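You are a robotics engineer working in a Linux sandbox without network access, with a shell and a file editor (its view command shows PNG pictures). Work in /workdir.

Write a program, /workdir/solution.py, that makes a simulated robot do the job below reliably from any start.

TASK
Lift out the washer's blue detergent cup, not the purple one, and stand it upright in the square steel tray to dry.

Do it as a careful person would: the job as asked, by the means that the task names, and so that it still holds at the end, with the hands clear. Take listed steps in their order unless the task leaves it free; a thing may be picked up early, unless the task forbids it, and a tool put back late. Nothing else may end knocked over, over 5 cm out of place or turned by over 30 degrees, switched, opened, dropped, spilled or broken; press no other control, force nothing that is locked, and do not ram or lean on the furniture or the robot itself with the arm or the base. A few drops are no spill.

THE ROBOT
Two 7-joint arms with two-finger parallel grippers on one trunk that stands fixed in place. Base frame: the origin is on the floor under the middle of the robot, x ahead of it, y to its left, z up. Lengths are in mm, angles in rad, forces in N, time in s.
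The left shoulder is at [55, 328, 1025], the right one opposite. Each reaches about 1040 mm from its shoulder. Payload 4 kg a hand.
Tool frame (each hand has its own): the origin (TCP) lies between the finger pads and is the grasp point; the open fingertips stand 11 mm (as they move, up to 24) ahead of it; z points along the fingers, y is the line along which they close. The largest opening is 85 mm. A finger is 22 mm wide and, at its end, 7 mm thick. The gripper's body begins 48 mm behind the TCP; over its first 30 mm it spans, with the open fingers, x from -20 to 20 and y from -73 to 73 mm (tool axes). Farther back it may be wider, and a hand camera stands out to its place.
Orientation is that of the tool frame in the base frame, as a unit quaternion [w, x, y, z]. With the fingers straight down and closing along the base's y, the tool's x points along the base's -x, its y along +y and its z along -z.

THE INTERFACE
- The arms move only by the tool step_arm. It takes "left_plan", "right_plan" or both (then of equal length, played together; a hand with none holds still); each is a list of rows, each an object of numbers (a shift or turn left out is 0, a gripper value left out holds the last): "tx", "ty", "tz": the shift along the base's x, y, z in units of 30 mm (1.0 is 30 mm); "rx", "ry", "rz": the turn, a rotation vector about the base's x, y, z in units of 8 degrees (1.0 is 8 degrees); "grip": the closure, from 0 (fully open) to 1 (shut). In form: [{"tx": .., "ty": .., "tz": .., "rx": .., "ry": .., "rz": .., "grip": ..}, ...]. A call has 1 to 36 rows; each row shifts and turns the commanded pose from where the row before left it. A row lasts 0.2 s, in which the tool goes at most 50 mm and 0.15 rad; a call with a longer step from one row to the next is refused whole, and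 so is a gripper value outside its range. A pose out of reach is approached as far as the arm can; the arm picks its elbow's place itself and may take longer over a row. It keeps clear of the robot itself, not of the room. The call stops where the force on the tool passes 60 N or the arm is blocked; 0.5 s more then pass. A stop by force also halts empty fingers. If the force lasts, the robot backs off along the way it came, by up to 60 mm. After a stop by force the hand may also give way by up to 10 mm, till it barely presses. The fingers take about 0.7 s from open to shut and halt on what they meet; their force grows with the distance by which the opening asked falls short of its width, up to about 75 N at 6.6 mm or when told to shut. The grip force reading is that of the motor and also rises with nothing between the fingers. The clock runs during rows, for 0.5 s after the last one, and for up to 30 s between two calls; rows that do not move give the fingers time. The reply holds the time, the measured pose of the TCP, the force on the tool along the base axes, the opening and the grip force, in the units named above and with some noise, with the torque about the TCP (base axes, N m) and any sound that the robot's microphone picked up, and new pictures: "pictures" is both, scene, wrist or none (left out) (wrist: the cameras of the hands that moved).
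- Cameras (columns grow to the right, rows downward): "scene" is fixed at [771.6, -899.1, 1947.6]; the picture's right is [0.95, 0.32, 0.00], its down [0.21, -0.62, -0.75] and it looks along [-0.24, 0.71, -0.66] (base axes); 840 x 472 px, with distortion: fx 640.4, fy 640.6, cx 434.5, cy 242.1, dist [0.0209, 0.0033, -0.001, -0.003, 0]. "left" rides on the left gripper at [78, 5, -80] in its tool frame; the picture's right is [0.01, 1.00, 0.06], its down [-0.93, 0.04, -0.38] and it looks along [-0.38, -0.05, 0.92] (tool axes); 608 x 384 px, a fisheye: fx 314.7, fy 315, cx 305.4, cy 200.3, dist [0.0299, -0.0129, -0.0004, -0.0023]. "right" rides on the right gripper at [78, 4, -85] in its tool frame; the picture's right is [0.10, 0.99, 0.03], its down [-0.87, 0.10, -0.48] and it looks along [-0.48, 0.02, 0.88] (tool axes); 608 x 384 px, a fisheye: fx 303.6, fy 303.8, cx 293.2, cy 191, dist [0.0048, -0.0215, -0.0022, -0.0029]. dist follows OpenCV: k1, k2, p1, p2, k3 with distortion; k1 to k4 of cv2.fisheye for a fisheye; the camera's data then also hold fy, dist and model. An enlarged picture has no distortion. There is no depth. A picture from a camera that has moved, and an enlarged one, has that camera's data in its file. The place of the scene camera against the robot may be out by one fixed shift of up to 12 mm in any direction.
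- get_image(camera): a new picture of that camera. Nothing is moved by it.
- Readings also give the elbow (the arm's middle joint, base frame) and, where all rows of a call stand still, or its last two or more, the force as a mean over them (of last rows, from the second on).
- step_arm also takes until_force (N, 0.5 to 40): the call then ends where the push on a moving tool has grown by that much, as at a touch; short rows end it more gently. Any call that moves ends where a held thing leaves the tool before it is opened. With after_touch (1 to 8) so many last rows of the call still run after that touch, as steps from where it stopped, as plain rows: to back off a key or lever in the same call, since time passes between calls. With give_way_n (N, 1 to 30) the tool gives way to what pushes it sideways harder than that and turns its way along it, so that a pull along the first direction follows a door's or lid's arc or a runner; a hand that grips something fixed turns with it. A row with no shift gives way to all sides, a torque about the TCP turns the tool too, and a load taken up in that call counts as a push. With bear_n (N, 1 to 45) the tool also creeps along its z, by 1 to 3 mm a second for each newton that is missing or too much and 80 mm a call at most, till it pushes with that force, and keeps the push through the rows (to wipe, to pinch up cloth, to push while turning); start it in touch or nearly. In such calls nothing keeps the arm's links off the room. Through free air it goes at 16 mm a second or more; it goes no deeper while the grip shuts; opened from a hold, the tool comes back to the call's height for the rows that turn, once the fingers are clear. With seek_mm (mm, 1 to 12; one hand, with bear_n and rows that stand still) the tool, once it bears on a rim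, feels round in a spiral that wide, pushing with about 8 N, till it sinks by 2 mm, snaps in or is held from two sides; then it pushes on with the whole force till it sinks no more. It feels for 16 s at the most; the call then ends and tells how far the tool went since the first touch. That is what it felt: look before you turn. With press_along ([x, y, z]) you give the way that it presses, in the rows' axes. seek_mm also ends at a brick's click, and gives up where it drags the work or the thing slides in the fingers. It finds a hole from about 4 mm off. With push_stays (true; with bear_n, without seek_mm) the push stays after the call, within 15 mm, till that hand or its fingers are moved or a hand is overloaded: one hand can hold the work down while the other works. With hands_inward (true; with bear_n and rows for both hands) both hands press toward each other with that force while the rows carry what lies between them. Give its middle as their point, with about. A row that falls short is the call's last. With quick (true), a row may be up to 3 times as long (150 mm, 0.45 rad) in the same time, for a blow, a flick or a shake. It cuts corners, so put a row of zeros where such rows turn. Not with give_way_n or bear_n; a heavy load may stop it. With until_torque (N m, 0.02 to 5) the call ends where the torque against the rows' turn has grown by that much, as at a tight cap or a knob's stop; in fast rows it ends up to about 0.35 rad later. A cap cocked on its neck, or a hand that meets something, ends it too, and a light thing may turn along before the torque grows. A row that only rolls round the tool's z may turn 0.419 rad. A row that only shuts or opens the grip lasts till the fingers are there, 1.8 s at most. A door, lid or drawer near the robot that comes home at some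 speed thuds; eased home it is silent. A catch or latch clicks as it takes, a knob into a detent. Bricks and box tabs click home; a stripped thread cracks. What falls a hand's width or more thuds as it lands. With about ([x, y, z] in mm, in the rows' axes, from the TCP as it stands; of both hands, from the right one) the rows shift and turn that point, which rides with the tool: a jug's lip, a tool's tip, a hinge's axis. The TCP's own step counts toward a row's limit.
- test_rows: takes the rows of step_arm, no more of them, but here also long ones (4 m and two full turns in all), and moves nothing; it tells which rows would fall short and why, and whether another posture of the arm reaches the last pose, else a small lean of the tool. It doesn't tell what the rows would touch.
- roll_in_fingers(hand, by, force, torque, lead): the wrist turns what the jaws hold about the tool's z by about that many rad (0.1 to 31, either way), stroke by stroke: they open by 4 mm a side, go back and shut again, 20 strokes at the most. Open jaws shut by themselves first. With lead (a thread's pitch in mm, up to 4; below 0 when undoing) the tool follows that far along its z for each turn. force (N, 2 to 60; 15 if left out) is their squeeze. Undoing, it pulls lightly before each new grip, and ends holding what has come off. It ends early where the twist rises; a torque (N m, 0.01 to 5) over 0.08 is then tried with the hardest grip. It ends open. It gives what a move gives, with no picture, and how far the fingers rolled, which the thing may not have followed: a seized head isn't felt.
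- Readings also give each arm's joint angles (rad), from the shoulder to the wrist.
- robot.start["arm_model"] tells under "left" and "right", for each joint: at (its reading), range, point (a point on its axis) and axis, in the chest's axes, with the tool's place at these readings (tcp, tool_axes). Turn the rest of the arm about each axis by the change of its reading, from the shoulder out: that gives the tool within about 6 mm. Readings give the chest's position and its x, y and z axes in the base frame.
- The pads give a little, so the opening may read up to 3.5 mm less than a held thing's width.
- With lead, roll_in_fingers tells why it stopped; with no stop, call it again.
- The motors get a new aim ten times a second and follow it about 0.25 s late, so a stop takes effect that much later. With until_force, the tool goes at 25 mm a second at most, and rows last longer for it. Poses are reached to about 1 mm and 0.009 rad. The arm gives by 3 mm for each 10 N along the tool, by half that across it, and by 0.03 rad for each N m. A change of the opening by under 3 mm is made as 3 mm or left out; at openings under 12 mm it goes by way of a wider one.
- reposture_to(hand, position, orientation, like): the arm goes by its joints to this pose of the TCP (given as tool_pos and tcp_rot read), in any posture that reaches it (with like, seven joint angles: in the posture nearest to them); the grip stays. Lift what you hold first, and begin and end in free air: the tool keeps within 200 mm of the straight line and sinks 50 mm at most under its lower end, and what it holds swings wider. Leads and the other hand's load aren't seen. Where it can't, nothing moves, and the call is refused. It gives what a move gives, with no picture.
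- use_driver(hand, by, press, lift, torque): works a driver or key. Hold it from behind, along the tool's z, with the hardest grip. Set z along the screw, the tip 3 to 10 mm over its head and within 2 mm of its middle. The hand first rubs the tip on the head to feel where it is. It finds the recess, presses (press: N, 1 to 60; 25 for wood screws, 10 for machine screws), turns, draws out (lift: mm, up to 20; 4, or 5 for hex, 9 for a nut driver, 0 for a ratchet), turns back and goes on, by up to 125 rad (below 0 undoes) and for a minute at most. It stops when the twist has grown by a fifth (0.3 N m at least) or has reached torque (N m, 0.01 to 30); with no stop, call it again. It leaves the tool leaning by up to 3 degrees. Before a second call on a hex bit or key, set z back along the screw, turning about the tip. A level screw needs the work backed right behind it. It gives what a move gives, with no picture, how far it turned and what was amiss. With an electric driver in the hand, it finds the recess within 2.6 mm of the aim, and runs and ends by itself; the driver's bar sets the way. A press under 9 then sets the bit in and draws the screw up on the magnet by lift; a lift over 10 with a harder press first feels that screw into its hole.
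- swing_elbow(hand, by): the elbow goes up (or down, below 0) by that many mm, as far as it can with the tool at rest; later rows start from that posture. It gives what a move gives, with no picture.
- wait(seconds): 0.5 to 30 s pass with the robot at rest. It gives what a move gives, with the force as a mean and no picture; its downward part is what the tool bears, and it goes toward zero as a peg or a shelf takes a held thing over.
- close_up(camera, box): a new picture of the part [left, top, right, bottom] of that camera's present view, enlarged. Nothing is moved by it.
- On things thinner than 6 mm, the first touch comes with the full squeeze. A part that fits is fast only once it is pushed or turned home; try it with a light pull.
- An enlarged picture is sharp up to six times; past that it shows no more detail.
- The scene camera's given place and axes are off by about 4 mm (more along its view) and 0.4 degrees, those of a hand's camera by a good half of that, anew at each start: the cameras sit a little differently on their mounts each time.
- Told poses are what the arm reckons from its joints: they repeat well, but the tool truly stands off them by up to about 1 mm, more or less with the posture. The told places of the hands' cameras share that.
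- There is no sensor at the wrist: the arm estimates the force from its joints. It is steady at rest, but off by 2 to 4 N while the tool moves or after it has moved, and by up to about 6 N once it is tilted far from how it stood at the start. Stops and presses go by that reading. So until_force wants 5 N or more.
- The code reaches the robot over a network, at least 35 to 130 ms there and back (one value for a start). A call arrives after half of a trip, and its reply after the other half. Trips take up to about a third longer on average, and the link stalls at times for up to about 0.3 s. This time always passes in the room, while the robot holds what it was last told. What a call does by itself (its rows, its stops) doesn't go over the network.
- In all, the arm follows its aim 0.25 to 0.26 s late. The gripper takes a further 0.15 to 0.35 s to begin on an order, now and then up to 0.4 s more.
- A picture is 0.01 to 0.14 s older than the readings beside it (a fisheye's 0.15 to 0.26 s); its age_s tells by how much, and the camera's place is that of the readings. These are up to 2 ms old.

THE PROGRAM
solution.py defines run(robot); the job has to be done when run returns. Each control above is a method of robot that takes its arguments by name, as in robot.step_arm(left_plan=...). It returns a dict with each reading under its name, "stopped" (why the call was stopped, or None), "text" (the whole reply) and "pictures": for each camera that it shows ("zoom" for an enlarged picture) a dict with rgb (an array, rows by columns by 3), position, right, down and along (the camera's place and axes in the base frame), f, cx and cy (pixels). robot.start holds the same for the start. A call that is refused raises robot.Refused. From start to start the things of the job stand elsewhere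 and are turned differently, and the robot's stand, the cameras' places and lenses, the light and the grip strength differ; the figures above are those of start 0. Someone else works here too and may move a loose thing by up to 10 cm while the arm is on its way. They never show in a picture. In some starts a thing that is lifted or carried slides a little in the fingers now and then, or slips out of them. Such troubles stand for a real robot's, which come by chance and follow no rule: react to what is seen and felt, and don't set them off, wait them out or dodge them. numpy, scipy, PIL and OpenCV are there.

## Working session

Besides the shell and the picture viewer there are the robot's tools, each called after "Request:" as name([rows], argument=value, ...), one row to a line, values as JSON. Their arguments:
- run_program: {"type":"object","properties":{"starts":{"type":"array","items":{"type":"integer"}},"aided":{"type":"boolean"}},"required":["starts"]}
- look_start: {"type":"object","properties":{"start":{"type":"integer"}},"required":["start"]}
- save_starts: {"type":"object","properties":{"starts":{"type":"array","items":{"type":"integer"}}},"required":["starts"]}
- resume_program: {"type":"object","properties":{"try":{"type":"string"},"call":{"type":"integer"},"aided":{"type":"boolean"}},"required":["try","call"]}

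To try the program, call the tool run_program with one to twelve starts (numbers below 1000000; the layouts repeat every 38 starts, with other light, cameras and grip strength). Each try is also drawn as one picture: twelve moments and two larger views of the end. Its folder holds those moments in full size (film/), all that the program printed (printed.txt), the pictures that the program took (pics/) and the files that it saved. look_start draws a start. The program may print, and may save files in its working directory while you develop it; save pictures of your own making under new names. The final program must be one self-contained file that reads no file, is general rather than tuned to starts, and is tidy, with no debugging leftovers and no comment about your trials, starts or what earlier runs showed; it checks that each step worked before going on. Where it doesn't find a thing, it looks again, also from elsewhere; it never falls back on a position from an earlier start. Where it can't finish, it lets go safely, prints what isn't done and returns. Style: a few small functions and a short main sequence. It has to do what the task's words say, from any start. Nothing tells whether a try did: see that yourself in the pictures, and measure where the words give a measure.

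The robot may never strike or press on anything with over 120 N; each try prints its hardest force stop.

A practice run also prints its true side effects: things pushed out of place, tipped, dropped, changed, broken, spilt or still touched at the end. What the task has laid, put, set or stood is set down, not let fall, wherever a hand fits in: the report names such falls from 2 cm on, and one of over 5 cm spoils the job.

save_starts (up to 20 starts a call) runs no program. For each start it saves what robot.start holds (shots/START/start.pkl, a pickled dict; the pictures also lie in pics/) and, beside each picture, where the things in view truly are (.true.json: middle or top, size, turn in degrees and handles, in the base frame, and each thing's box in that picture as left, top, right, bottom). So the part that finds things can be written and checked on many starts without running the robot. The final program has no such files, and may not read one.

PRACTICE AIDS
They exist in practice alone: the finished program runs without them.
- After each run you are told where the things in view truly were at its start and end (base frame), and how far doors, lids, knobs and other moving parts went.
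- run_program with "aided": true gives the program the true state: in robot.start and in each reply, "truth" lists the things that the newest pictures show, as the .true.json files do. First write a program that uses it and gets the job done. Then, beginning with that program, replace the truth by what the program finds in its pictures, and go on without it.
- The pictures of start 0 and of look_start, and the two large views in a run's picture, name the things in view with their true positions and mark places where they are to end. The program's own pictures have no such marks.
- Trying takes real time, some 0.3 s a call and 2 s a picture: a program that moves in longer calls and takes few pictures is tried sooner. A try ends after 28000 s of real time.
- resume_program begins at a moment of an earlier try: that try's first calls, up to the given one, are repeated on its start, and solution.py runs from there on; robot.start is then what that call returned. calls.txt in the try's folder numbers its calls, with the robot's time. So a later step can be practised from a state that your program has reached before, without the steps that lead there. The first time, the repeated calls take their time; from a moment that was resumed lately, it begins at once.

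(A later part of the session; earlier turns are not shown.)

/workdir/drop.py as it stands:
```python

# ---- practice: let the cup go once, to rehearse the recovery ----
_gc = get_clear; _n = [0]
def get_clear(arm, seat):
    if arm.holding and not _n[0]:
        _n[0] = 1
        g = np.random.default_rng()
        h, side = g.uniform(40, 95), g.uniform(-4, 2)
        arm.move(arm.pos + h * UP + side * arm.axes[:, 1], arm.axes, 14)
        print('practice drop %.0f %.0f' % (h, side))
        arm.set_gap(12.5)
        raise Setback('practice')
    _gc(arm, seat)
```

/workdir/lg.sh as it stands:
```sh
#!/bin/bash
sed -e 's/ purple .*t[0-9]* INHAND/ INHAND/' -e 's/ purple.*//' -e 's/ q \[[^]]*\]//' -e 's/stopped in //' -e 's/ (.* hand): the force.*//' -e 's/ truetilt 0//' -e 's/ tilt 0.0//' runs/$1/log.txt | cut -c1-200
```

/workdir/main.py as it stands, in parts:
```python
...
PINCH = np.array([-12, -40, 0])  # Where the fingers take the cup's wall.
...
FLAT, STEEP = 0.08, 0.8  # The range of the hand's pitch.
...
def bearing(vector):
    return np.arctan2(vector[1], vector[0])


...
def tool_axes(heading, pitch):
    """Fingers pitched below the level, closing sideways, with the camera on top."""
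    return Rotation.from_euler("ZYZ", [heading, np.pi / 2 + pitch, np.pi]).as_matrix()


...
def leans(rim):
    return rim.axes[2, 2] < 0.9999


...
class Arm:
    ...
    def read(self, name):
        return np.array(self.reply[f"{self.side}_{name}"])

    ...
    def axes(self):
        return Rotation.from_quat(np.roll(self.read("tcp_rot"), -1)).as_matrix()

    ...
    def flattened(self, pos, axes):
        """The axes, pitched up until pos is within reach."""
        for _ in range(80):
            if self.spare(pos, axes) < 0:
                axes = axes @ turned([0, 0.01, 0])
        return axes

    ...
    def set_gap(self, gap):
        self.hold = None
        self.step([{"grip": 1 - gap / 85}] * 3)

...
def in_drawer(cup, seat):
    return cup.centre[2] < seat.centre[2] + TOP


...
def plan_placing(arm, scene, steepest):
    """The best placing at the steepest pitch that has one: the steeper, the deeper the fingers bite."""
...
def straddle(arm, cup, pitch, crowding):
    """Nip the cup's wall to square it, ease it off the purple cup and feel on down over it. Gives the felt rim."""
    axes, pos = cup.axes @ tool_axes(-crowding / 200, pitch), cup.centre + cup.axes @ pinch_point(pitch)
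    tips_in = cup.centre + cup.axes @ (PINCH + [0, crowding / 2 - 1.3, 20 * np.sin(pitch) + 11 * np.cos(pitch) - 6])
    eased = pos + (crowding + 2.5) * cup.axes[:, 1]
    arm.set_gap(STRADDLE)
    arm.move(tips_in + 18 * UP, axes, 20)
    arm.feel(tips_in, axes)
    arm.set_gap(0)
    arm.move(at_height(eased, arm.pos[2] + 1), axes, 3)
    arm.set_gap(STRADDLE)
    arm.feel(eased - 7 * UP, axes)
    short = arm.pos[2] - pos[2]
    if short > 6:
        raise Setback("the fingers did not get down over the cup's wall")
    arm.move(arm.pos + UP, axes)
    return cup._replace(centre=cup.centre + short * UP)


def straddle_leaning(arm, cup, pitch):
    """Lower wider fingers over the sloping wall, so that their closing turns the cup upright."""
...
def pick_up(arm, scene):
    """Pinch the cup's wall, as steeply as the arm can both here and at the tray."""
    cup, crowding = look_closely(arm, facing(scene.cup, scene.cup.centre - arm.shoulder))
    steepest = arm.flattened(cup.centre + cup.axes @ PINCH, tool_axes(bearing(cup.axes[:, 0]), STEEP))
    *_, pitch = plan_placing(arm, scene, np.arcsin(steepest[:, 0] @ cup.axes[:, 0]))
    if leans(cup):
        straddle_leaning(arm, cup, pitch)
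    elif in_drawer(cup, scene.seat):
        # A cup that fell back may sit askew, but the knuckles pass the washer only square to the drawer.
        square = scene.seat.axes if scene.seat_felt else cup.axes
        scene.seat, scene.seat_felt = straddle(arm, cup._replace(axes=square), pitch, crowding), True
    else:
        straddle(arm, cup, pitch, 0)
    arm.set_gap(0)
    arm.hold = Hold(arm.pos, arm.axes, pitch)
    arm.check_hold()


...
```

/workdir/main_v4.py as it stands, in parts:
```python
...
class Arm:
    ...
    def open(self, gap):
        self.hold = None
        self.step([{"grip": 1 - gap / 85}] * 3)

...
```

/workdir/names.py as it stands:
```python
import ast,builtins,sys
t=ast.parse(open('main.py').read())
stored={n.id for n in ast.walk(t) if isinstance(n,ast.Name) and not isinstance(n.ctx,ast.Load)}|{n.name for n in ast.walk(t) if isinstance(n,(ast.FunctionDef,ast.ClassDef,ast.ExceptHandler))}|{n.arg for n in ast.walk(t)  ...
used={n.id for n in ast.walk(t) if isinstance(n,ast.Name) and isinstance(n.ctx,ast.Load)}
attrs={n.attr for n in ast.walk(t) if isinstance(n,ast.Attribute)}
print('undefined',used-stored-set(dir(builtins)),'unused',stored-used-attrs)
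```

Request:
run_program(starts=[1003,1025,61,1005], aided=true)

```text
start 1003: the program ran to its end; ended at 206 s after 122 calls; force stops 0; side effects: none; picture: runs/035_start1003/film.png
truly, at the start (base frame, mm): detergent cup middle [751.0, 121.0, 1252.0], turned -132.0 degrees; steel tray middle [853.0, -278.0, 1349.0], turned 167.0 degrees; dryer door middle [208.0, -626.0, 903.0], turned to 0.0 degrees (shut 0.0, open 105.0); washer dispenser drawer middle [729.0, 141.0, 1252.0], slid to 192.1 (shut 0.0, open 215.0); washer door middle [678.0, -119.0, 903.0], turned to 0.0 degrees (shut 0.0, open 105.0)
truly, at the end (base frame, mm): detergent cup middle [839.0, -274.0, 1364.0], turned 177.0 degrees; steel tray middle [853.0, -278.0, 1349.0], turned 167.0 degrees; washer program dial middle [521.0, -276.0, 1268.0], turned to 0.0 degrees (shut 0.0, open 280.0); washer start button middle [617.0, -178.0, 1239.0], slid to -0.0 (shut 0.0, open 2.0); washer spin speed button middle [684.0, -104.0, 1239.0], slid to -0.0 (shut 0.0, open 2.0); washer temperature button middle [713.0, -72.0, 1239.0], slid to -0.0 (shut 0.0, open 2.0); washer dispenser drawer middle [725.0, 145.0, 1252.0], slid to 197.5 (shut 0.0, open 215.0); washer power button middle [746.0, -38.0, 1239.0], slid to -0.0 (shut 0.0, open 2.0)
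truly, parts that move: dryer door turns from 0 (shut) to 105 (open) degrees: 0 at the start, 0 to 0 on the way, 0 at the end; washer dispenser drawer slides from 0 (shut) to 215 (open) mm: 192.1 at the start, 192.1 to 197.5 on the way, 197.5 at the end; washer door turns from 0 (shut) to 105 (open) degrees: 0 at the start, 0 to 0 on the way, 0 at the end; washer temperature button slides from 0 (shut) to 2 (open) mm: -0 at the start, -0 to -0 on the way, -0 at the end; washer power button slides from 0 (shut) to 2 (open) mm: -0 at the start, -0 to -0 on the way, -0 at the end; washer spin speed button slides from 0 (shut) to 2 (open) mm: -0 at the start, -0 to -0 on the way, -0 at the end; washer start button slides from 0 (shut) to 2 (open) mm: -0 at the start, -0 to -0 on the way, -0 at the end; washer program dial turns from 0 (shut) to 280 (open) degrees: 0 at the start, 0 to 0 on the way, 0 at the end
=strad p30 +0.0 | =strad p30 +8.4* | Setback: practice 8 | =strad p29 +0.1 | =strad p29 +13.3* | Setback: the fingers did not get down over the cup's wall | =strad p31 +0.1 | =strad p31 +5.7 | Setback: practice -8 | =strad p30 +3.6 | =strad p30 +9.1* | Setback: practice 4 | =strad p30 +2.3 | =strad p30 +7.3* | =stand p30 +18.4* | The blue cup stands upright in the tray.

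start 1025: the program ran to its end; ended at 167 s after 120 calls; force stops 0; side effects: detergent cup was let fall 3 cm into its place; picture: runs/035_start1025/film.png
truly, at the start (base frame, mm): detergent cup middle [759.0, 245.0, 1251.0], turned -129.0 degrees; steel tray middle [900.0, -134.0, 1348.0], turned 84.0 degrees; washer program dial middle [557.0, -167.0, 1267.0], turned to 0.0 degrees (shut 0.0, open 280.0); washer start button middle [647.0, -64.0, 1238.0], slid to -0.0 (shut 0.0, open 2.0); dryer door middle [267.0, -537.0, 902.0], turned to 0.0 degrees (shut 0.0, open 105.0); washer dispenser drawer middle [736.0, 264.0, 1251.0], slid to 195.0 (shut 0.0, open 215.0); washer signal button middle [682.0, -19.0, 1238.0], slid to -0.0 (shut 0.0, open 2.0)
truly, at the end (base frame, mm): detergent cup middle [766.0, 252.0, 1251.0], turned -116.0 degrees; steel tray middle [900.0, -134.0, 1348.0], turned 84.0 degrees; washer program dial middle [557.0, -167.0, 1267.0], turned to 0.0 degrees (shut 0.0, open 280.0); washer signal button middle [682.0, -19.0, 1238.0], slid to -0.0 (shut 0.0, open 2.0); washer dispenser drawer middle [736.0, 264.0, 1251.0], slid to 195.0 (shut 0.0, open 215.0); washer spin speed button middle [709.0, 14.0, 1238.0], slid to -0.0 (shut 0.0, open 2.0); washer temperature button middle [736.0, 48.0, 1238.0], slid to -0.0 (shut 0.0, open 2.0); dryer water drawer middle [456.0, -398.0, 1251.0], slid to 0.0 (shut 0.0, open 215.0)
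truly, parts that move: washer program dial turns from 0 (shut) to 280 (open) degrees: 0 at the start, 0 to 0 on the way, 0 at the end; washer start button slides from 0 (shut) to 2 (open) mm: -0 at the start, -0 to -0 on the way, -0 at the end; dryer door turns from 0 (shut) to 105 (open) degrees: 0 at the start, 0 to 0 on the way, 0 at the end; washer dispenser drawer slides from 0 (shut) to 215 (open) mm: 195 at the start, 195 to 195 on the way, 195 at the end; washer signal button slides from 0 (shut) to 2 (open) mm: -0 at the start, -0 to -0 on the way, -0 at the end; washer temperature button slides from 0 (shut) to 2 (open) mm: -0 at the start, -0 to -0 on the way, -0 at the end; washer power button slides from 0 (shut) to 2 (open) mm: -0 at the start, -0 to -0 on the way, -0 at the end; washer door turns from 0 (shut) to 105 (open) degrees: 0 at the start, 0 to 0 on the way, 0 at the end
=strad p20 -1.5 | =strad p20 +8.5* | Setback: practice 8 | Setback: the cup or the tray is out of reach | Setback: the cup or the tray is out of reach | Setback: the cup or the tray is out of reach | Setback: the cup or the tray is out of reach | Setback: the cup or the tray is out of reach | Setback: the cup or the tray is out of reach | Setback: the cup or the tray is out of reach | Not done: the blue cup was not seen standing in the tray (every attempt failed).

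start 61: the program ran to its end; ended at 199 s after 107 calls; force stops 0; side effects: none; picture: runs/035_start61/film.png
truly, at the start (base frame, mm): detergent cup middle [470.0, 584.0, 1237.0], turned -91.0 degrees; steel tray middle [773.0, 484.0, 1335.0], turned -24.0 degrees; washer dispenser drawer middle [440.0, 584.0, 1238.0], slid to 196.8 (shut 0.0, open 215.0); washer program dial middle [566.0, 134.0, 1253.0], turned to 0.0 degrees (shut 0.0, open 280.0); dryer door middle [566.0, -335.0, 888.0], turned to 0.0 degrees (shut 0.0, open 105.0); washer door middle [580.0, 356.0, 888.0], turned to 0.0 degrees (shut 0.0, open 105.0); softener cup middle [572.0, 583.0, 1237.0], turned -91.0 degrees; dryer water drawer middle [629.0, -110.0, 1238.0], slid to 0.0 (shut 0.0, open 215.0)
truly, at the end (base frame, mm): detergent cup middle [762.0, 468.0, 1349.0], turned -171.0 degrees; steel tray middle [773.0, 484.0, 1335.0], turned -24.0 degrees; washer dispenser drawer middle [440.0, 584.0, 1238.0], slid to 197.5 (shut 0.0, open 215.0); dryer door middle [566.0, -335.0, 888.0], turned to 0.0 degrees (shut 0.0, open 105.0); softener cup middle [572.0, 583.0, 1237.0], turned -91.0 degrees; dryer water drawer middle [629.0, -110.0, 1238.0], slid to 0.0 (shut 0.0, open 215.0); washer program dial middle [566.0, 134.0, 1253.0], turned to 0.0 degrees (shut 0.0, open 280.0)
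truly, parts that move: washer dispenser drawer slides from 0 (shut) to 215 (open) mm: 196.8 at the start, 196.6 to 197.5 on the way, 197.5 at the end; washer program dial turns from 0 (shut) to 280 (open) degrees: 0 at the start, 0 to 0 on the way, 0 at the end; dryer door turns from 0 (shut) to 105 (open) degrees: 0 at the start, 0 to 0 on the way, 0 at the end; washer door turns from 0 (shut) to 105 (open) degrees: 0 at the start, 0 to 0 on the way, 0 at the end; dryer water drawer slides from 0 (shut) to 215 (open) mm: 0 at the start, 0 to 0 on the way, 0 at the end; dryer temperature button slides from 0 (shut) to 2 (open) mm: -0 at the start, -0 to -0 on the way, -0 at the end; dryer power button slides from 0 (shut) to 2 (open) mm: -0 at the start, -0 to -0 on the way, -0 at the end; washer start button slides from 0 (shut) to 2 (open) mm: -0 at the start, -0 to -0 on the way, -0 at the end
=strad p42 -0.5 | =strad p42 +5.0* | Setback: practice 8 | =strad p42 +1.3 | =strad p42 +7.4* | Setback: practice -8 | =strad p42 +0.1 | =strad p42 +5.3* | Setback: practice 4 | =strad p42 +0.5 | =strad p42 +8.1* | =stand p42 +15.8* | The blue cup stands upright in the tray.

start 1005: the program ran to its end; ended at 179 s after 105 calls; force stops 0; side effects: none; picture: runs/035_start1005/film.png
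truly, at the start (base frame, mm): detergent cup middle [754.0, 90.0, 1234.0], turned -140.0 degrees; steel tray middle [738.0, -299.0, 1331.0], turned -98.0 degrees; washer door middle [668.0, -157.0, 885.0], turned to 0.0 degrees (shut 0.0, open 105.0); washer power button middle [746.0, -86.0, 1221.0], slid to -0.0 (shut 0.0, open 2.0); washer dispenser drawer middle [741.0, 112.0, 1234.0], slid to 215.0 (shut 0.0, open 215.0)
truly, at the end (base frame, mm): detergent cup middle [739.0, -297.0, 1346.0], turned -175.0 degrees; steel tray middle [738.0, -299.0, 1331.0], turned -98.0 degrees; washer program dial middle [489.0, -288.0, 1250.0], turned to 0.0 degrees (shut 0.0, open 280.0); washer start button middle [599.0, -206.0, 1221.0], slid to -0.0 (shut 0.0, open 2.0); washer power button middle [746.0, -86.0, 1221.0], slid to -0.0 (shut 0.0, open 2.0); washer dispenser drawer middle [741.0, 112.0, 1234.0], slid to 215.0 (shut 0.0, open 215.0)
truly, parts that move: washer door turns from 0 (shut) to 105 (open) degrees: 0 at the start, 0 to 0 on the way, 0 at the end; washer power button slides from 0 (shut) to 2 (open) mm: -0 at the start, -0 to -0 on the way, -0 at the end; washer dispenser drawer slides from 0 (shut) to 215 (open) mm: 215 at the start, 215 to 215 on the way, 215 at the end; washer temperature button slides from 0 (shut) to 2 (open) mm: -0 at the start, -0 to -0 on the way, -0 at the end; washer signal button slides from 0 (shut) to 2 (open) mm: -0 at the start, -0 to -0 on the way, -0 at the end; washer start button slides from 0 (shut) to 2 (open) mm: -0 at the start, -0 to -0 on the way, -0 at the end; washer program dial turns from 0 (shut) to 280 (open) degrees: 0 at the start, 0 to 0 on the way, 0 at the end
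=strad p40 -0.0 | =strad p40 +9.9* | Setback: practice 8 | =strad p40 -0.6 | =strad p40 +9.7* | Setback: practice -8 | =strad p42 +0.3 | =strad p42 +8.0* | Setback: practice 4 | =strad p37 +2.5 | =strad p37 +7.6* | =stand p37 +17.9* | The blue cup stands upright in the tray.
```

```bash
cd /workdir && python3 - <<'E'
s=open('main.py').read()
a=s.index('    steepest = arm.flattened(cup.centre + cup.axes @ PINCH'); b=s.index('    arm.set_gap(0)\n    arm.hold = Hold')
new='''    seated = in_drawer(cup, scene.seat) and not leans(cup)
    if seated and scene.seat_felt:
        # A cup that fell back may sit askew, but the knuckles pass the washer only square to the drawer.
        cup = cup._replace(axes=scene.seat.axes)
    steepest = arm.flattened(cup.centre + cup.axes @ PINCH, tool_axes(bearing(cup.axes[:, 0]), STEEP))
    *_, pitch = plan_placing(arm, scene, np.arcsin(steepest[:, 0] @ cup.axes[:, 0]))
    if leans(cup):
        straddle_leaning(arm, cup, pitch)
    else:
        cup = straddle(arm, cup, pitch, crowding)
    if seated:
        scene.seat, scene.seat_felt = cup, True
'''
s=s[:a]+new+s[b:]
open('main.py','w').write(s)
E
python3 names.py; sed -i 's/g.uniform(40, 95), g.uniform(-4, 2)/g.uniform(65, 105), g.uniform(-2, 4)/; s/arm.move(arm.pos + h/arm.glide(arm.pos + h/' drop.py; cat main.py dbg.py drop.py > solution.py; python3 -c "print([988+k for k in (5,10,16,29,32,33,37)], 988%38)"
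```

```text
undefined set() unused {'__init__', '_', 'run'}
[993, 998, 1004, 1017, 1020, 1021, 1025] 0
```

Request:
run_program(starts=[1031,1036,1004,1017,1020,1021,1025], aided=true)

```text
start 1031: the program ran to its end; ended at 123 s after 66 calls; force stops 0; side effects: none; picture: runs/036_start1031/film.png
truly, at the start (base frame, mm): detergent cup middle [776.0, 225.0, 1238.0], turned -126.0 degrees; steel tray middle [838.0, -325.0, 1336.0], turned 59.0 degrees; dryer water drawer middle [474.0, -416.0, 1239.0], slid to 0.0 (shut 0.0, open 215.0); washer door middle [731.0, -25.0, 889.0], turned to 0.0 degrees (shut 0.0, open 105.0); washer dispenser drawer middle [757.0, 249.0, 1239.0], slid to 209.7 (shut 0.0, open 215.0)
truly, at the end (base frame, mm): detergent cup middle [828.0, -326.0, 1350.0], turned -176.0 degrees; steel tray middle [838.0, -325.0, 1336.0], turned 59.0 degrees; washer program dial middle [580.0, -188.0, 1254.0], turned to 0.0 degrees (shut 0.0, open 280.0); washer start button middle [673.0, -86.0, 1225.0], slid to -0.0 (shut 0.0, open 2.0); washer dispenser drawer middle [757.0, 249.0, 1239.0], slid to 209.6 (shut 0.0, open 215.0); washer signal button middle [709.0, -42.0, 1225.0], slid to -0.0 (shut 0.0, open 2.0)
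truly, parts that move: dryer water drawer slides from 0 (shut) to 215 (open) mm: 0 at the start, 0 to 0 on the way, 0 at the end; washer door turns from 0 (shut) to 105 (open) degrees: 0 at the start, 0 to 0 on the way, 0 at the end; washer dispenser drawer slides from 0 (shut) to 215 (open) mm: 209.7 at the start, 209.6 to 209.7 on the way, 209.6 at the end; dryer door turns from 0 (shut) to 105 (open) degrees: 0 at the start, 0 to 0 on the way, 0 at the end; washer program dial turns from 0 (shut) to 280 (open) degrees: 0 at the start, 0 to 0 on the way, 0 at the end; washer start button slides from 0 (shut) to 2 (open) mm: -0 at the start, -0 to -0 on the way, -0 at the end; washer temperature button slides from 0 (shut) to 2 (open) mm: -0 at the start, -0 to -0 on the way, -0 at the end; washer power button slides from 0 (shut) to 2 (open) mm: -0 at the start, -0 to -0 on the way, -0 at the end
=strad p19 +0.5 | =strad p19 +6.0* | practice drop 69 -1 | Setback: practice | =strad p16 -0.5 | =strad p16 +3.9 | =stand p16 +10.8* | The blue cup stands upright in the tray.

start 1036: the program ran to its end; ended at 114 s after 65 calls; force stops 0; side effects: none; picture: runs/036_start1036/film.png
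truly, at the start (base frame, mm): detergent cup middle [813.0, 186.0, 1238.0], turned -136.0 degrees; steel tray middle [876.0, -356.0, 1335.0], turned -23.0 degrees; dryer water drawer middle [446.0, -411.0, 1238.0], slid to 0.0 (shut 0.0, open 215.0); washer program dial middle [578.0, -196.0, 1254.0], turned to 0.0 degrees (shut 0.0, open 280.0); dryer door middle [241.0, -523.0, 889.0], turned to 0.0 degrees (shut 0.0, open 105.0)
truly, at the end (base frame, mm): detergent cup middle [873.0, -360.0, 1350.0], turned 179.0 degrees; steel tray middle [876.0, -356.0, 1335.0], turned -23.0 degrees; dryer water drawer middle [446.0, -411.0, 1238.0], slid to 0.0 (shut 0.0, open 215.0); washer program dial middle [578.0, -196.0, 1254.0], turned to 0.0 degrees (shut 0.0, open 280.0); washer start button middle [681.0, -106.0, 1225.0], slid to -0.0 (shut 0.0, open 2.0)
truly, parts that move: dryer water drawer slides from 0 (shut) to 215 (open) mm: 0 at the start, 0 to 0 on the way, 0 at the end; washer program dial turns from 0 (shut) to 280 (open) degrees: 0 at the start, 0 to 0 on the way, 0 at the end; dryer door turns from 0 (shut) to 105 (open) degrees: 0 at the start, 0 to 0 on the way, 0 at the end; washer dispenser drawer slides from 0 (shut) to 215 (open) mm: 209.3 at the start, 209.2 to 209.3 on the way, 209.2 at the end; washer temperature button slides from 0 (shut) to 2 (open) mm: -0 at the start, -0 to -0 on the way, -0 at the end; washer power button slides from 0 (shut) to 2 (open) mm: -0 at the start, -0 to -0 on the way, -0 at the end; washer door turns from 0 (shut) to 105 (open) degrees: 0 at the start, 0 to 0 on the way, 0 at the end; washer start button slides from 0 (shut) to 2 (open) mm: -0 at the start, -0 to -0 on the way, -0 at the end
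=strad p22 -1.4 | =strad p22 +4.4* | practice drop 90 1 | Setback: practice | =strad p18 +2.0 | =strad p18 +6.0* | =stand p18 +15.0* | The blue cup stands upright in the tray.

start 1004: the program ran to its end; ended at 117 s after 63 calls; force stops 0; side effects: none; picture: runs/036_start1004/film.png
truly, at the start (base frame, mm): detergent cup middle [796.0, 86.0, 1247.0], turned -146.0 degrees; steel tray middle [930.0, -358.0, 1345.0], turned -104.0 degrees; dryer water drawer middle [393.0, -509.0, 1248.0], slid to 0.0 (shut 0.0, open 215.0); dryer door middle [184.0, -613.0, 898.0], turned to 0.0 degrees (shut 0.0, open 105.0); washer door middle [707.0, -161.0, 898.0], turned to 0.0 degrees (shut 0.0, open 105.0)
truly, at the end (base frame, mm): detergent cup middle [917.0, -363.0, 1359.0], turned 163.0 degrees; steel tray middle [930.0, -358.0, 1345.0], turned -104.0 degrees; washer program dial middle [533.0, -299.0, 1263.0], turned to 0.0 degrees (shut 0.0, open 280.0); washer spin speed button middle [715.0, -147.0, 1234.0], slid to -0.0 (shut 0.0, open 2.0); washer temperature button middle [747.0, -119.0, 1234.0], slid to -0.0 (shut 0.0, open 2.0)
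truly, parts that move: dryer water drawer slides from 0 (shut) to 215 (open) mm: 0 at the start, 0 to 0 on the way, 0 at the end; dryer door turns from 0 (shut) to 105 (open) degrees: 0 at the start, 0 to 0 on the way, 0 at the end; washer door turns from 0 (shut) to 105 (open) degrees: 0 at the start, 0 to 0 on the way, 0 at the end; washer dispenser drawer slides from 0 (shut) to 215 (open) mm: 209.2 at the start, 209.2 to 215 on the way, 215 at the end; washer power button slides from 0 (shut) to 2 (open) mm: -0 at the start, -0 to -0 on the way, -0 at the end; washer spin speed button slides from 0 (shut) to 2 (open) mm: -0 at the start, -0 to -0 on the way, -0 at the end; washer temperature button slides from 0 (shut) to 2 (open) mm: -0 at the start, -0 to -0 on the way, -0 at the end; washer signal button slides from 0 (shut) to 2 (open) mm: -0 at the start, -0 to -0 on the way, -0 at the end
=strad p16 +0.0 | =strad p16 +9.6* | practice drop 88 3 | Setback: practice | =strad p17 +1.0 | =strad p17 +7.0* | =stand p17 +18.2* | The blue cup stands upright in the tray.

start 1017: the program ran to its end; ended at 177 s after 109 calls; force stops 0; side effects: none; picture: runs/036_start1017/film.png
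truly, at the start (base frame, mm): detergent cup middle [765.0, 260.0, 1235.0], turned -128.0 degrees; steel tray middle [865.0, -32.0, 1333.0], turned -134.0 degrees; dryer water drawer middle [471.0, -388.0, 1235.0], slid to 0.0 (shut 0.0, open 215.0); washer program dial middle [570.0, -156.0, 1251.0], turned to 0.0 degrees (shut 0.0, open 280.0); dryer door middle [284.0, -529.0, 886.0], turned to 0.0 degrees (shut 0.0, open 105.0); washer dispenser drawer middle [742.0, 279.0, 1235.0], slid to 197.8 (shut 0.0, open 215.0)
truly, at the end (base frame, mm): detergent cup middle [868.0, -31.0, 1347.0], turned -167.0 degrees; steel tray middle [865.0, -32.0, 1333.0], turned -134.0 degrees; washer program dial middle [570.0, -156.0, 1251.0], turned to 0.0 degrees (shut 0.0, open 280.0); washer start button middle [659.0, -52.0, 1222.0], slid to -0.0 (shut 0.0, open 2.0); washer signal button middle [693.0, -7.0, 1222.0], slid to -0.0 (shut 0.0, open 2.0); washer dispenser drawer middle [740.0, 280.0, 1235.0], slid to 200.3 (shut 0.0, open 215.0); washer spin speed button middle [720.0, 27.0, 1222.0], slid to -0.0 (shut 0.0, open 2.0); washer temperature button middle [747.0, 61.0, 1222.0], slid to -0.0 (shut 0.0, open 2.0)
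truly, parts that move: dryer water drawer slides from 0 (shut) to 215 (open) mm: 0 at the start, 0 to 0 on the way, 0 at the end; washer program dial turns from 0 (shut) to 280 (open) degrees: 0 at the start, 0 to 0 on the way, 0 at the end; dryer door turns from 0 (shut) to 105 (open) degrees: 0 at the start, 0 to 0 on the way, 0 at the end; washer dispenser drawer slides from 0 (shut) to 215 (open) mm: 197.8 at the start, 197.8 to 200.3 on the way, 200.3 at the end; washer temperature button slides from 0 (shut) to 2 (open) mm: -0 at the start, -0 to -0 on the way, -0 at the end; washer power button slides from 0 (shut) to 2 (open) mm: -0 at the start, -0 to -0 on the way, -0 at the end; washer door turns from 0 (shut) to 105 (open) degrees: 0 at the start, 0 to 0 on the way, 0 at the end; washer signal button slides from 0 (shut) to 2 (open) mm: -0 at the start, -0 to -0 on the way, -0 at the end
=strad p19 +0.4 | =strad p19 +0.9 | practice drop 76 0 | Setback: practice | =strad p19 +0.3 | =strad p19 +7.3* | Setback: stopped in row 3 (right hand): the held thing left the tool; the commanded pose is now the measured one | =strad p17 -0.2 | =strad p17 +4.9* | Setback: stopped in row 4 (right hand): the held thing left the tool; the commanded pose is now the measured one | =strad p18 -1.0 | =strad p18 +3.4* | =stand p18 +16.8* | The blue cup stands upright in the tray.

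start 1020: the program ran to its end; ended at 109 s after 63 calls; force stops 0; side effects: none; picture: runs/036_start1020/film.png
truly, at the start (base frame, mm): detergent cup middle [721.0, 163.0, 1245.0], turned -131.0 degrees; steel tray middle [901.0, -130.0, 1343.0], turned 22.0 degrees; washer program dial middle [515.0, -240.0, 1261.0], turned to 0.0 degrees (shut 0.0, open 280.0); dryer water drawer middle [406.0, -467.0, 1246.0], slid to 0.0 (shut 0.0, open 215.0); washer start button middle [609.0, -140.0, 1232.0], slid to -0.0 (shut 0.0, open 2.0); washer signal button middle [646.0, -96.0, 1232.0], slid to -0.0 (shut 0.0, open 2.0); washer dispenser drawer middle [704.0, 189.0, 1246.0], slid to 202.2 (shut 0.0, open 215.0); washer spin speed button middle [674.0, -64.0, 1232.0], slid to -0.0 (shut 0.0, open 2.0); washer temperature button middle [702.0, -31.0, 1232.0], slid to -0.0 (shut 0.0, open 2.0); washer door middle [668.0, -79.0, 896.0], turned to 0.0 degrees (shut 0.0, open 105.0); dryer door middle [213.0, -599.0, 896.0], turned to 0.0 degrees (shut 0.0, open 105.0)
truly, at the end (base frame, mm): detergent cup middle [889.0, -138.0, 1357.0], turned -175.0 degrees; steel tray middle [899.0, -129.0, 1343.0], turned 22.0 degrees; washer program dial middle [515.0, -240.0, 1261.0], turned to 0.0 degrees (shut 0.0, open 280.0); washer start button middle [609.0, -140.0, 1232.0], slid to -0.0 (shut 0.0, open 2.0); washer signal button middle [646.0, -96.0, 1232.0], slid to -0.0 (shut 0.0, open 2.0); washer spin speed button middle [674.0, -64.0, 1232.0], slid to -0.0 (shut 0.0, open 2.0); dryer water drawer middle [406.0, -467.0, 1246.0], slid to 0.0 (shut 0.0, open 215.0); washer dispenser drawer middle [704.0, 189.0, 1246.0], slid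 to 202.2 (shut 0.0, open 215.0); washer temperature button middle [702.0, -31.0, 1232.0], slid to -0.0 (shut 0.0, open 2.0); washer power button middle [733.0, 4.0, 1232.0], slid to -0.0 (shut 0.0, open 2.0)
truly, parts that move: washer program dial turns from 0 (shut) to 280 (open) degrees: 0 at the start, 0 to 0 on the way, 0 at the end; dryer water drawer slides from 0 (shut) to 215 (open) mm: 0 at the start, 0 to 0 on the way, 0 at the end; washer start button slides from 0 (shut) to 2 (open) mm: -0 at the start, -0 to -0 on the way, -0 at the end; washer signal button slides from 0 (shut) to 2 (open) mm: -0 at the start, -0 to -0 on the way, -0 at the end; washer dispenser drawer slides from 0 (shut) to 215 (open) mm: 202.2 at the start, 202.2 to 202.2 on the way, 202.2 at the end; washer spin speed button slides from 0 (shut) to 2 (open) mm: -0 at the start, -0 to -0 on the way, -0 at the end; washer temperature button slides from 0 (shut) to 2 (open) mm: -0 at the start, -0 to -0 on the way, -0 at the end; washer door turns from 0 (shut) to 105 (open) degrees: 0 at the start, 0 to 0 on the way, 0 at the end
=strad p21 -2.5 | =strad p21 +5.8* | practice drop 81 -1 | Setback: practice | =strad p20 +0.2 | =strad p20 +6.3* | =stand p20 +23.9* | The blue cup stands upright in the tray.

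start 1021: the program ran to its end; ended at 119 s after 65 calls; force stops 0; side effects: none; picture: runs/036_start1021/film.png
truly, at the start (base frame, mm): detergent cup middle [771.0, 223.0, 1242.0], turned -129.0 degrees; steel tray middle [911.0, -253.0, 1340.0], turned -30.0 degrees; washer program dial middle [579.0, -187.0, 1258.0], turned to 0.0 degrees (shut 0.0, open 280.0); dryer water drawer middle [474.0, -417.0, 1242.0], slid to 0.0 (shut 0.0, open 215.0); washer door middle [728.0, -23.0, 893.0], turned to 0.0 degrees (shut 0.0, open 105.0); washer dispenser drawer middle [754.0, 249.0, 1242.0], slid to 207.4 (shut 0.0, open 215.0)
truly, at the end (base frame, mm): detergent cup middle [912.0, -255.0, 1354.0], turned 177.0 degrees; steel tray middle [911.0, -253.0, 1340.0], turned -30.0 degrees; washer program dial middle [579.0, -187.0, 1258.0], turned to 0.0 degrees (shut 0.0, open 280.0); dryer water drawer middle [474.0, -417.0, 1242.0], slid to 0.0 (shut 0.0, open 215.0); washer dispenser drawer middle [754.0, 249.0, 1242.0], slid to 207.3 (shut 0.0, open 215.0); washer signal button middle [706.0, -41.0, 1229.0], slid to -0.0 (shut 0.0, open 2.0); washer spin speed button middle [733.0, -8.0, 1229.0], slid to -0.0 (shut 0.0, open 2.0)
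truly, parts that move: washer program dial turns from 0 (shut) to 280 (open) degrees: 0 at the start, 0 to 0 on the way, 0 at the end; dryer water drawer slides from 0 (shut) to 215 (open) mm: 0 at the start, 0 to 0 on the way, 0 at the end; washer door turns from 0 (shut) to 105 (open) degrees: 0 at the start, 0 to 0 on the way, 0 at the end; washer dispenser drawer slides from 0 (shut) to 215 (open) mm: 207.4 at the start, 207.3 to 207.4 on the way, 207.3 at the end; dryer door turns from 0 (shut) to 105 (open) degrees: 0 at the start, 0 to 0 on the way, 0 at the end; washer start button slides from 0 (shut) to 2 (open) mm: -0 at the start, -0 to -0 on the way, -0 at the end; washer temperature button slides from 0 (shut) to 2 (open) mm: -0 at the start, -0 to -0 on the way, -0 at the end; washer power button slides from 0 (shut) to 2 (open) mm: -0 at the start, -0 to -0 on the way, -0 at the end
=strad p22 -2.0 | =strad p22 +9.2* | practice drop 98 1 | Setback: practice | =strad p17 +0.2 | =strad p17 +4.3 | =stand p17 +16.3* | The blue cup stands upright in the tray.

start 1025: the program ran to its end; ended at 115 s after 63 calls; force stops 0; side effects: none; picture: runs/036_start1025/film.png
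truly, at the start (base frame, mm): detergent cup middle [759.0, 245.0, 1251.0], turned -129.0 degrees; steel tray middle [900.0, -134.0, 1348.0], turned 84.0 degrees; washer program dial middle [557.0, -167.0, 1267.0], turned to 0.0 degrees (shut 0.0, open 280.0); washer start button middle [647.0, -64.0, 1238.0], slid to -0.0 (shut 0.0, open 2.0); dryer door middle [267.0, -537.0, 902.0], turned to 0.0 degrees (shut 0.0, open 105.0); washer dispenser drawer middle [736.0, 264.0, 1251.0], slid to 195.0 (shut 0.0, open 215.0); washer signal button middle [682.0, -19.0, 1238.0], slid to -0.0 (shut 0.0, open 2.0)
truly, at the end (base frame, mm): detergent cup middle [893.0, -134.0, 1363.0], turned -174.0 degrees; steel tray middle [900.0, -134.0, 1348.0], turned 84.0 degrees; washer program dial middle [557.0, -167.0, 1267.0], turned to 0.0 degrees (shut 0.0, open 280.0); dryer water drawer middle [456.0, -398.0, 1251.0], slid to 0.0 (shut 0.0, open 215.0); washer start button middle [647.0, -64.0, 1238.0], slid to -0.0 (shut 0.0, open 2.0); washer signal button middle [682.0, -19.0, 1238.0], slid to -0.0 (shut 0.0, open 2.0); washer dispenser drawer middle [736.0, 264.0, 1251.0], slid to 195.0 (shut 0.0, open 215.0); washer spin speed button middle [709.0, 14.0, 1238.0], slid to -0.0 (shut 0.0, open 2.0); washer temperature button middle [736.0, 48.0, 1238.0], slid to -0.0 (shut 0.0, open 2.0)
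truly, parts that move: washer program dial turns from 0 (shut) to 280 (open) degrees: 0 at the start, 0 to 0 on the way, 0 at the end; washer start button slides from 0 (shut) to 2 (open) mm: -0 at the start, -0 to -0 on the way, -0 at the end; dryer door turns from 0 (shut) to 105 (open) degrees: 0 at the start, 0 to 0 on the way, 0 at the end; washer dispenser drawer slides from 0 (shut) to 215 (open) mm: 195 at the start, 195 to 195 on the way, 195 at the end; washer signal button slides from 0 (shut) to 2 (open) mm: -0 at the start, -0 to -0 on the way, -0 at the end; washer power button slides from 0 (shut) to 2 (open) mm: -0 at the start, -0 to -0 on the way, -0 at the end; washer door turns from 0 (shut) to 105 (open) degrees: 0 at the start, 0 to 0 on the way, 0 at the end; washer spin speed button slides from 0 (shut) to 2 (open) mm: -0 at the start, -0 to -0 on the way, -0 at the end
=strad p20 -0.5 | =strad p20 +8.0* | practice drop 82 -0 | Setback: practice | =strad p18 +4.2* | =strad p18 +9.1* | =stand p18 +17.1* | The blue cup stands upright in the tray.
```

```bash
cd /workdir && python3 names.py && cp main.py main_v5.py && cp main.py solution.py && awk '{ if (length($0)>120) print FILENAME": "FNR }' solution.py; sed -n '/^def straddle(/,/^def get_clear/p' solution.py; ./lg.sh 036_start1020 | sed -e 's/ tray \[.*INHAND/ INHAND/' | grep -v "fit " | tail -14 | cut -c1-150
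```

```text
undefined set() unused {'_', 'run', '__init__'}
def straddle(arm, cup, pitch, crowding):
    """Nip the cup's wall to square it, ease it off the purple cup and feel on down over it. Gives the felt rim."""
    axes, pos = cup.axes @ tool_axes(-crowding / 200, pitch), cup.centre + cup.axes @ pinch_point(pitch)
    tips_in = cup.centre + cup.axes @ (PINCH + [0, crowding / 2 - 1.3, 20 * np.sin(pitch) + 11 * np.cos(pitch) - 6])
    eased = pos + (crowding + 2.5) * cup.axes[:, 1]
    arm.set_gap(STRADDLE)
    arm.move(tips_in + 18 * UP, axes, 20)
    arm.feel(tips_in, axes)
    arm.set_gap(0)
    arm.move(at_height(eased, arm.pos[2] + 1), axes, 3)
    arm.set_gap(STRADDLE)
    arm.feel(eased - 7 * UP, axes)
    short = arm.pos[2] - pos[2]
    if short > 6:
        raise Setback("the fingers did not get down over the cup's wall")
    arm.move(arm.pos + UP, axes)
    return cup._replace(centre=cup.centre + short * UP)


def straddle_leaning(arm, cup, pitch):
    """Lower wider fingers over the sloping wall, so that their closing turns the cup upright."""
    roll = np.arcsin(-cup.axes[2, 1])
    upright, slope = cup.axes @ turned([roll, 0, 0]), 22 * np.tan(roll)
    axes = upright @ tool_axes(0, pitch)
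    pos = cup.centre + cup.axes @ PINCH + upright @ (pinch_point(pitch) - PINCH + [0, -slope, 2])
    arm.set_gap(STRADDLE + 2 * abs(slope) + 4)
    arm.move(pos + 35 * UP, axes, 20)
    arm.feel(pos, axes)
    if arm.pos[2] > pos[2] + 6:
        raise Setback("the fingers did not get down over the leaning cup's wall")


def pick_up(arm, scene):
    """Pinch the cup's wall, as steeply as the arm can both here and at the tray."""
    cup, crowding = look_closely(arm, facing(scene.cup, scene.cup.centre - arm.shoulder))
    seated = in_drawer(cup, scene.seat) and not leans(cup)
    if seated and scene.seat_felt:
        # A cup that fell back may sit askew, but the knuckles pass the washer only square to the drawer.
        cup = cup._replace(axes=scene.seat.axes)
    steepest = arm.flattened(cup.centre + cup.axes @ PINCH, tool_axes(bearing(cup.axes[:, 0]), STEEP))
    *_, pitch = plan_placing(arm, scene, np.arcsin(steepest[:, 0] @ cup.axes[:, 0]))
    if leans(cup):
        straddle_leaning(arm, cup, pitch)
    else:
        cup = straddle(arm, cup, pitch, crowding)
    if seated:
        scene.seat, scene.seat_felt = cup, True
    arm.set_gap(0)
    arm.hold = Hold(arm.pos, arm.axes, pitch)
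    arm.check_hold()


def get_clear(arm, seat):
52 move/stand_in_tray t 86.6 [ 880.4 -176.5 1460.2] h6 p11 gap 2.9 F [0.1 0.8 1.1]  INH [-36.9 -37.8  26.7] t15
53 feel/_f t 93.1 [ 879.1 -177.2 1406.9] h6 p18 gap 3.2 F [0.3 0.8 1.5] STOP row 29
=stand p20 +23.9*
54 set_gap/stand_in_tray t 94.8 [ 880.5 -176.7 1407.2] h6 p18 gap 15.9 F [0.6 1.3 1.1]  
55 move/get_clear t 96.4 [ 880.4 -176.7 1473.4] h6 p9 gap 15.9 F [-0.4  1.7  0.9]  
56 set_gap/get_clear t 98.5 [ 880.6 -176.8 1473.5] h5 p9 gap 84.7 F [-0.4  2.3  1.2]  
57 move/look t 100.2 [ 728.9 -171.9 1473.1] h14 p24 gap 84.7 F [0.6 0.1 0.3]  
58 PIC look/find cup [ 889. -138. 1357.] y-175 t0 tray [ 899. -129. 1343.] y22 t0
59 move/look t 102.8 [ 754.4 -165.8 1474.8] h14 p24 gap 84.7 F [ 0.2 -0.1  1.7]  
60 PIC look/find cup [ 889. -138. 1357.] y-175 t0 tray [ 899. -129. 1343.] y22 t0
The blue cup stands upright in the tray.
61 move/get_clear t 105.1 [ 756.3 -164.6 1467.5] h14 p24 gap 84.7 F [-0.9 -0.6  1.2]  
62 set_gap/get_clear t 106.3 [ 756.  -164.8 1467.9] h14 p24 gap 84.7 F [-0.9 -0.1  1.1]  
63 move/perch t 108.7 [ 497.5 -226.7 1489.5] h13 p20 gap 84.7 F [0.1 0.4 0.8]  
```

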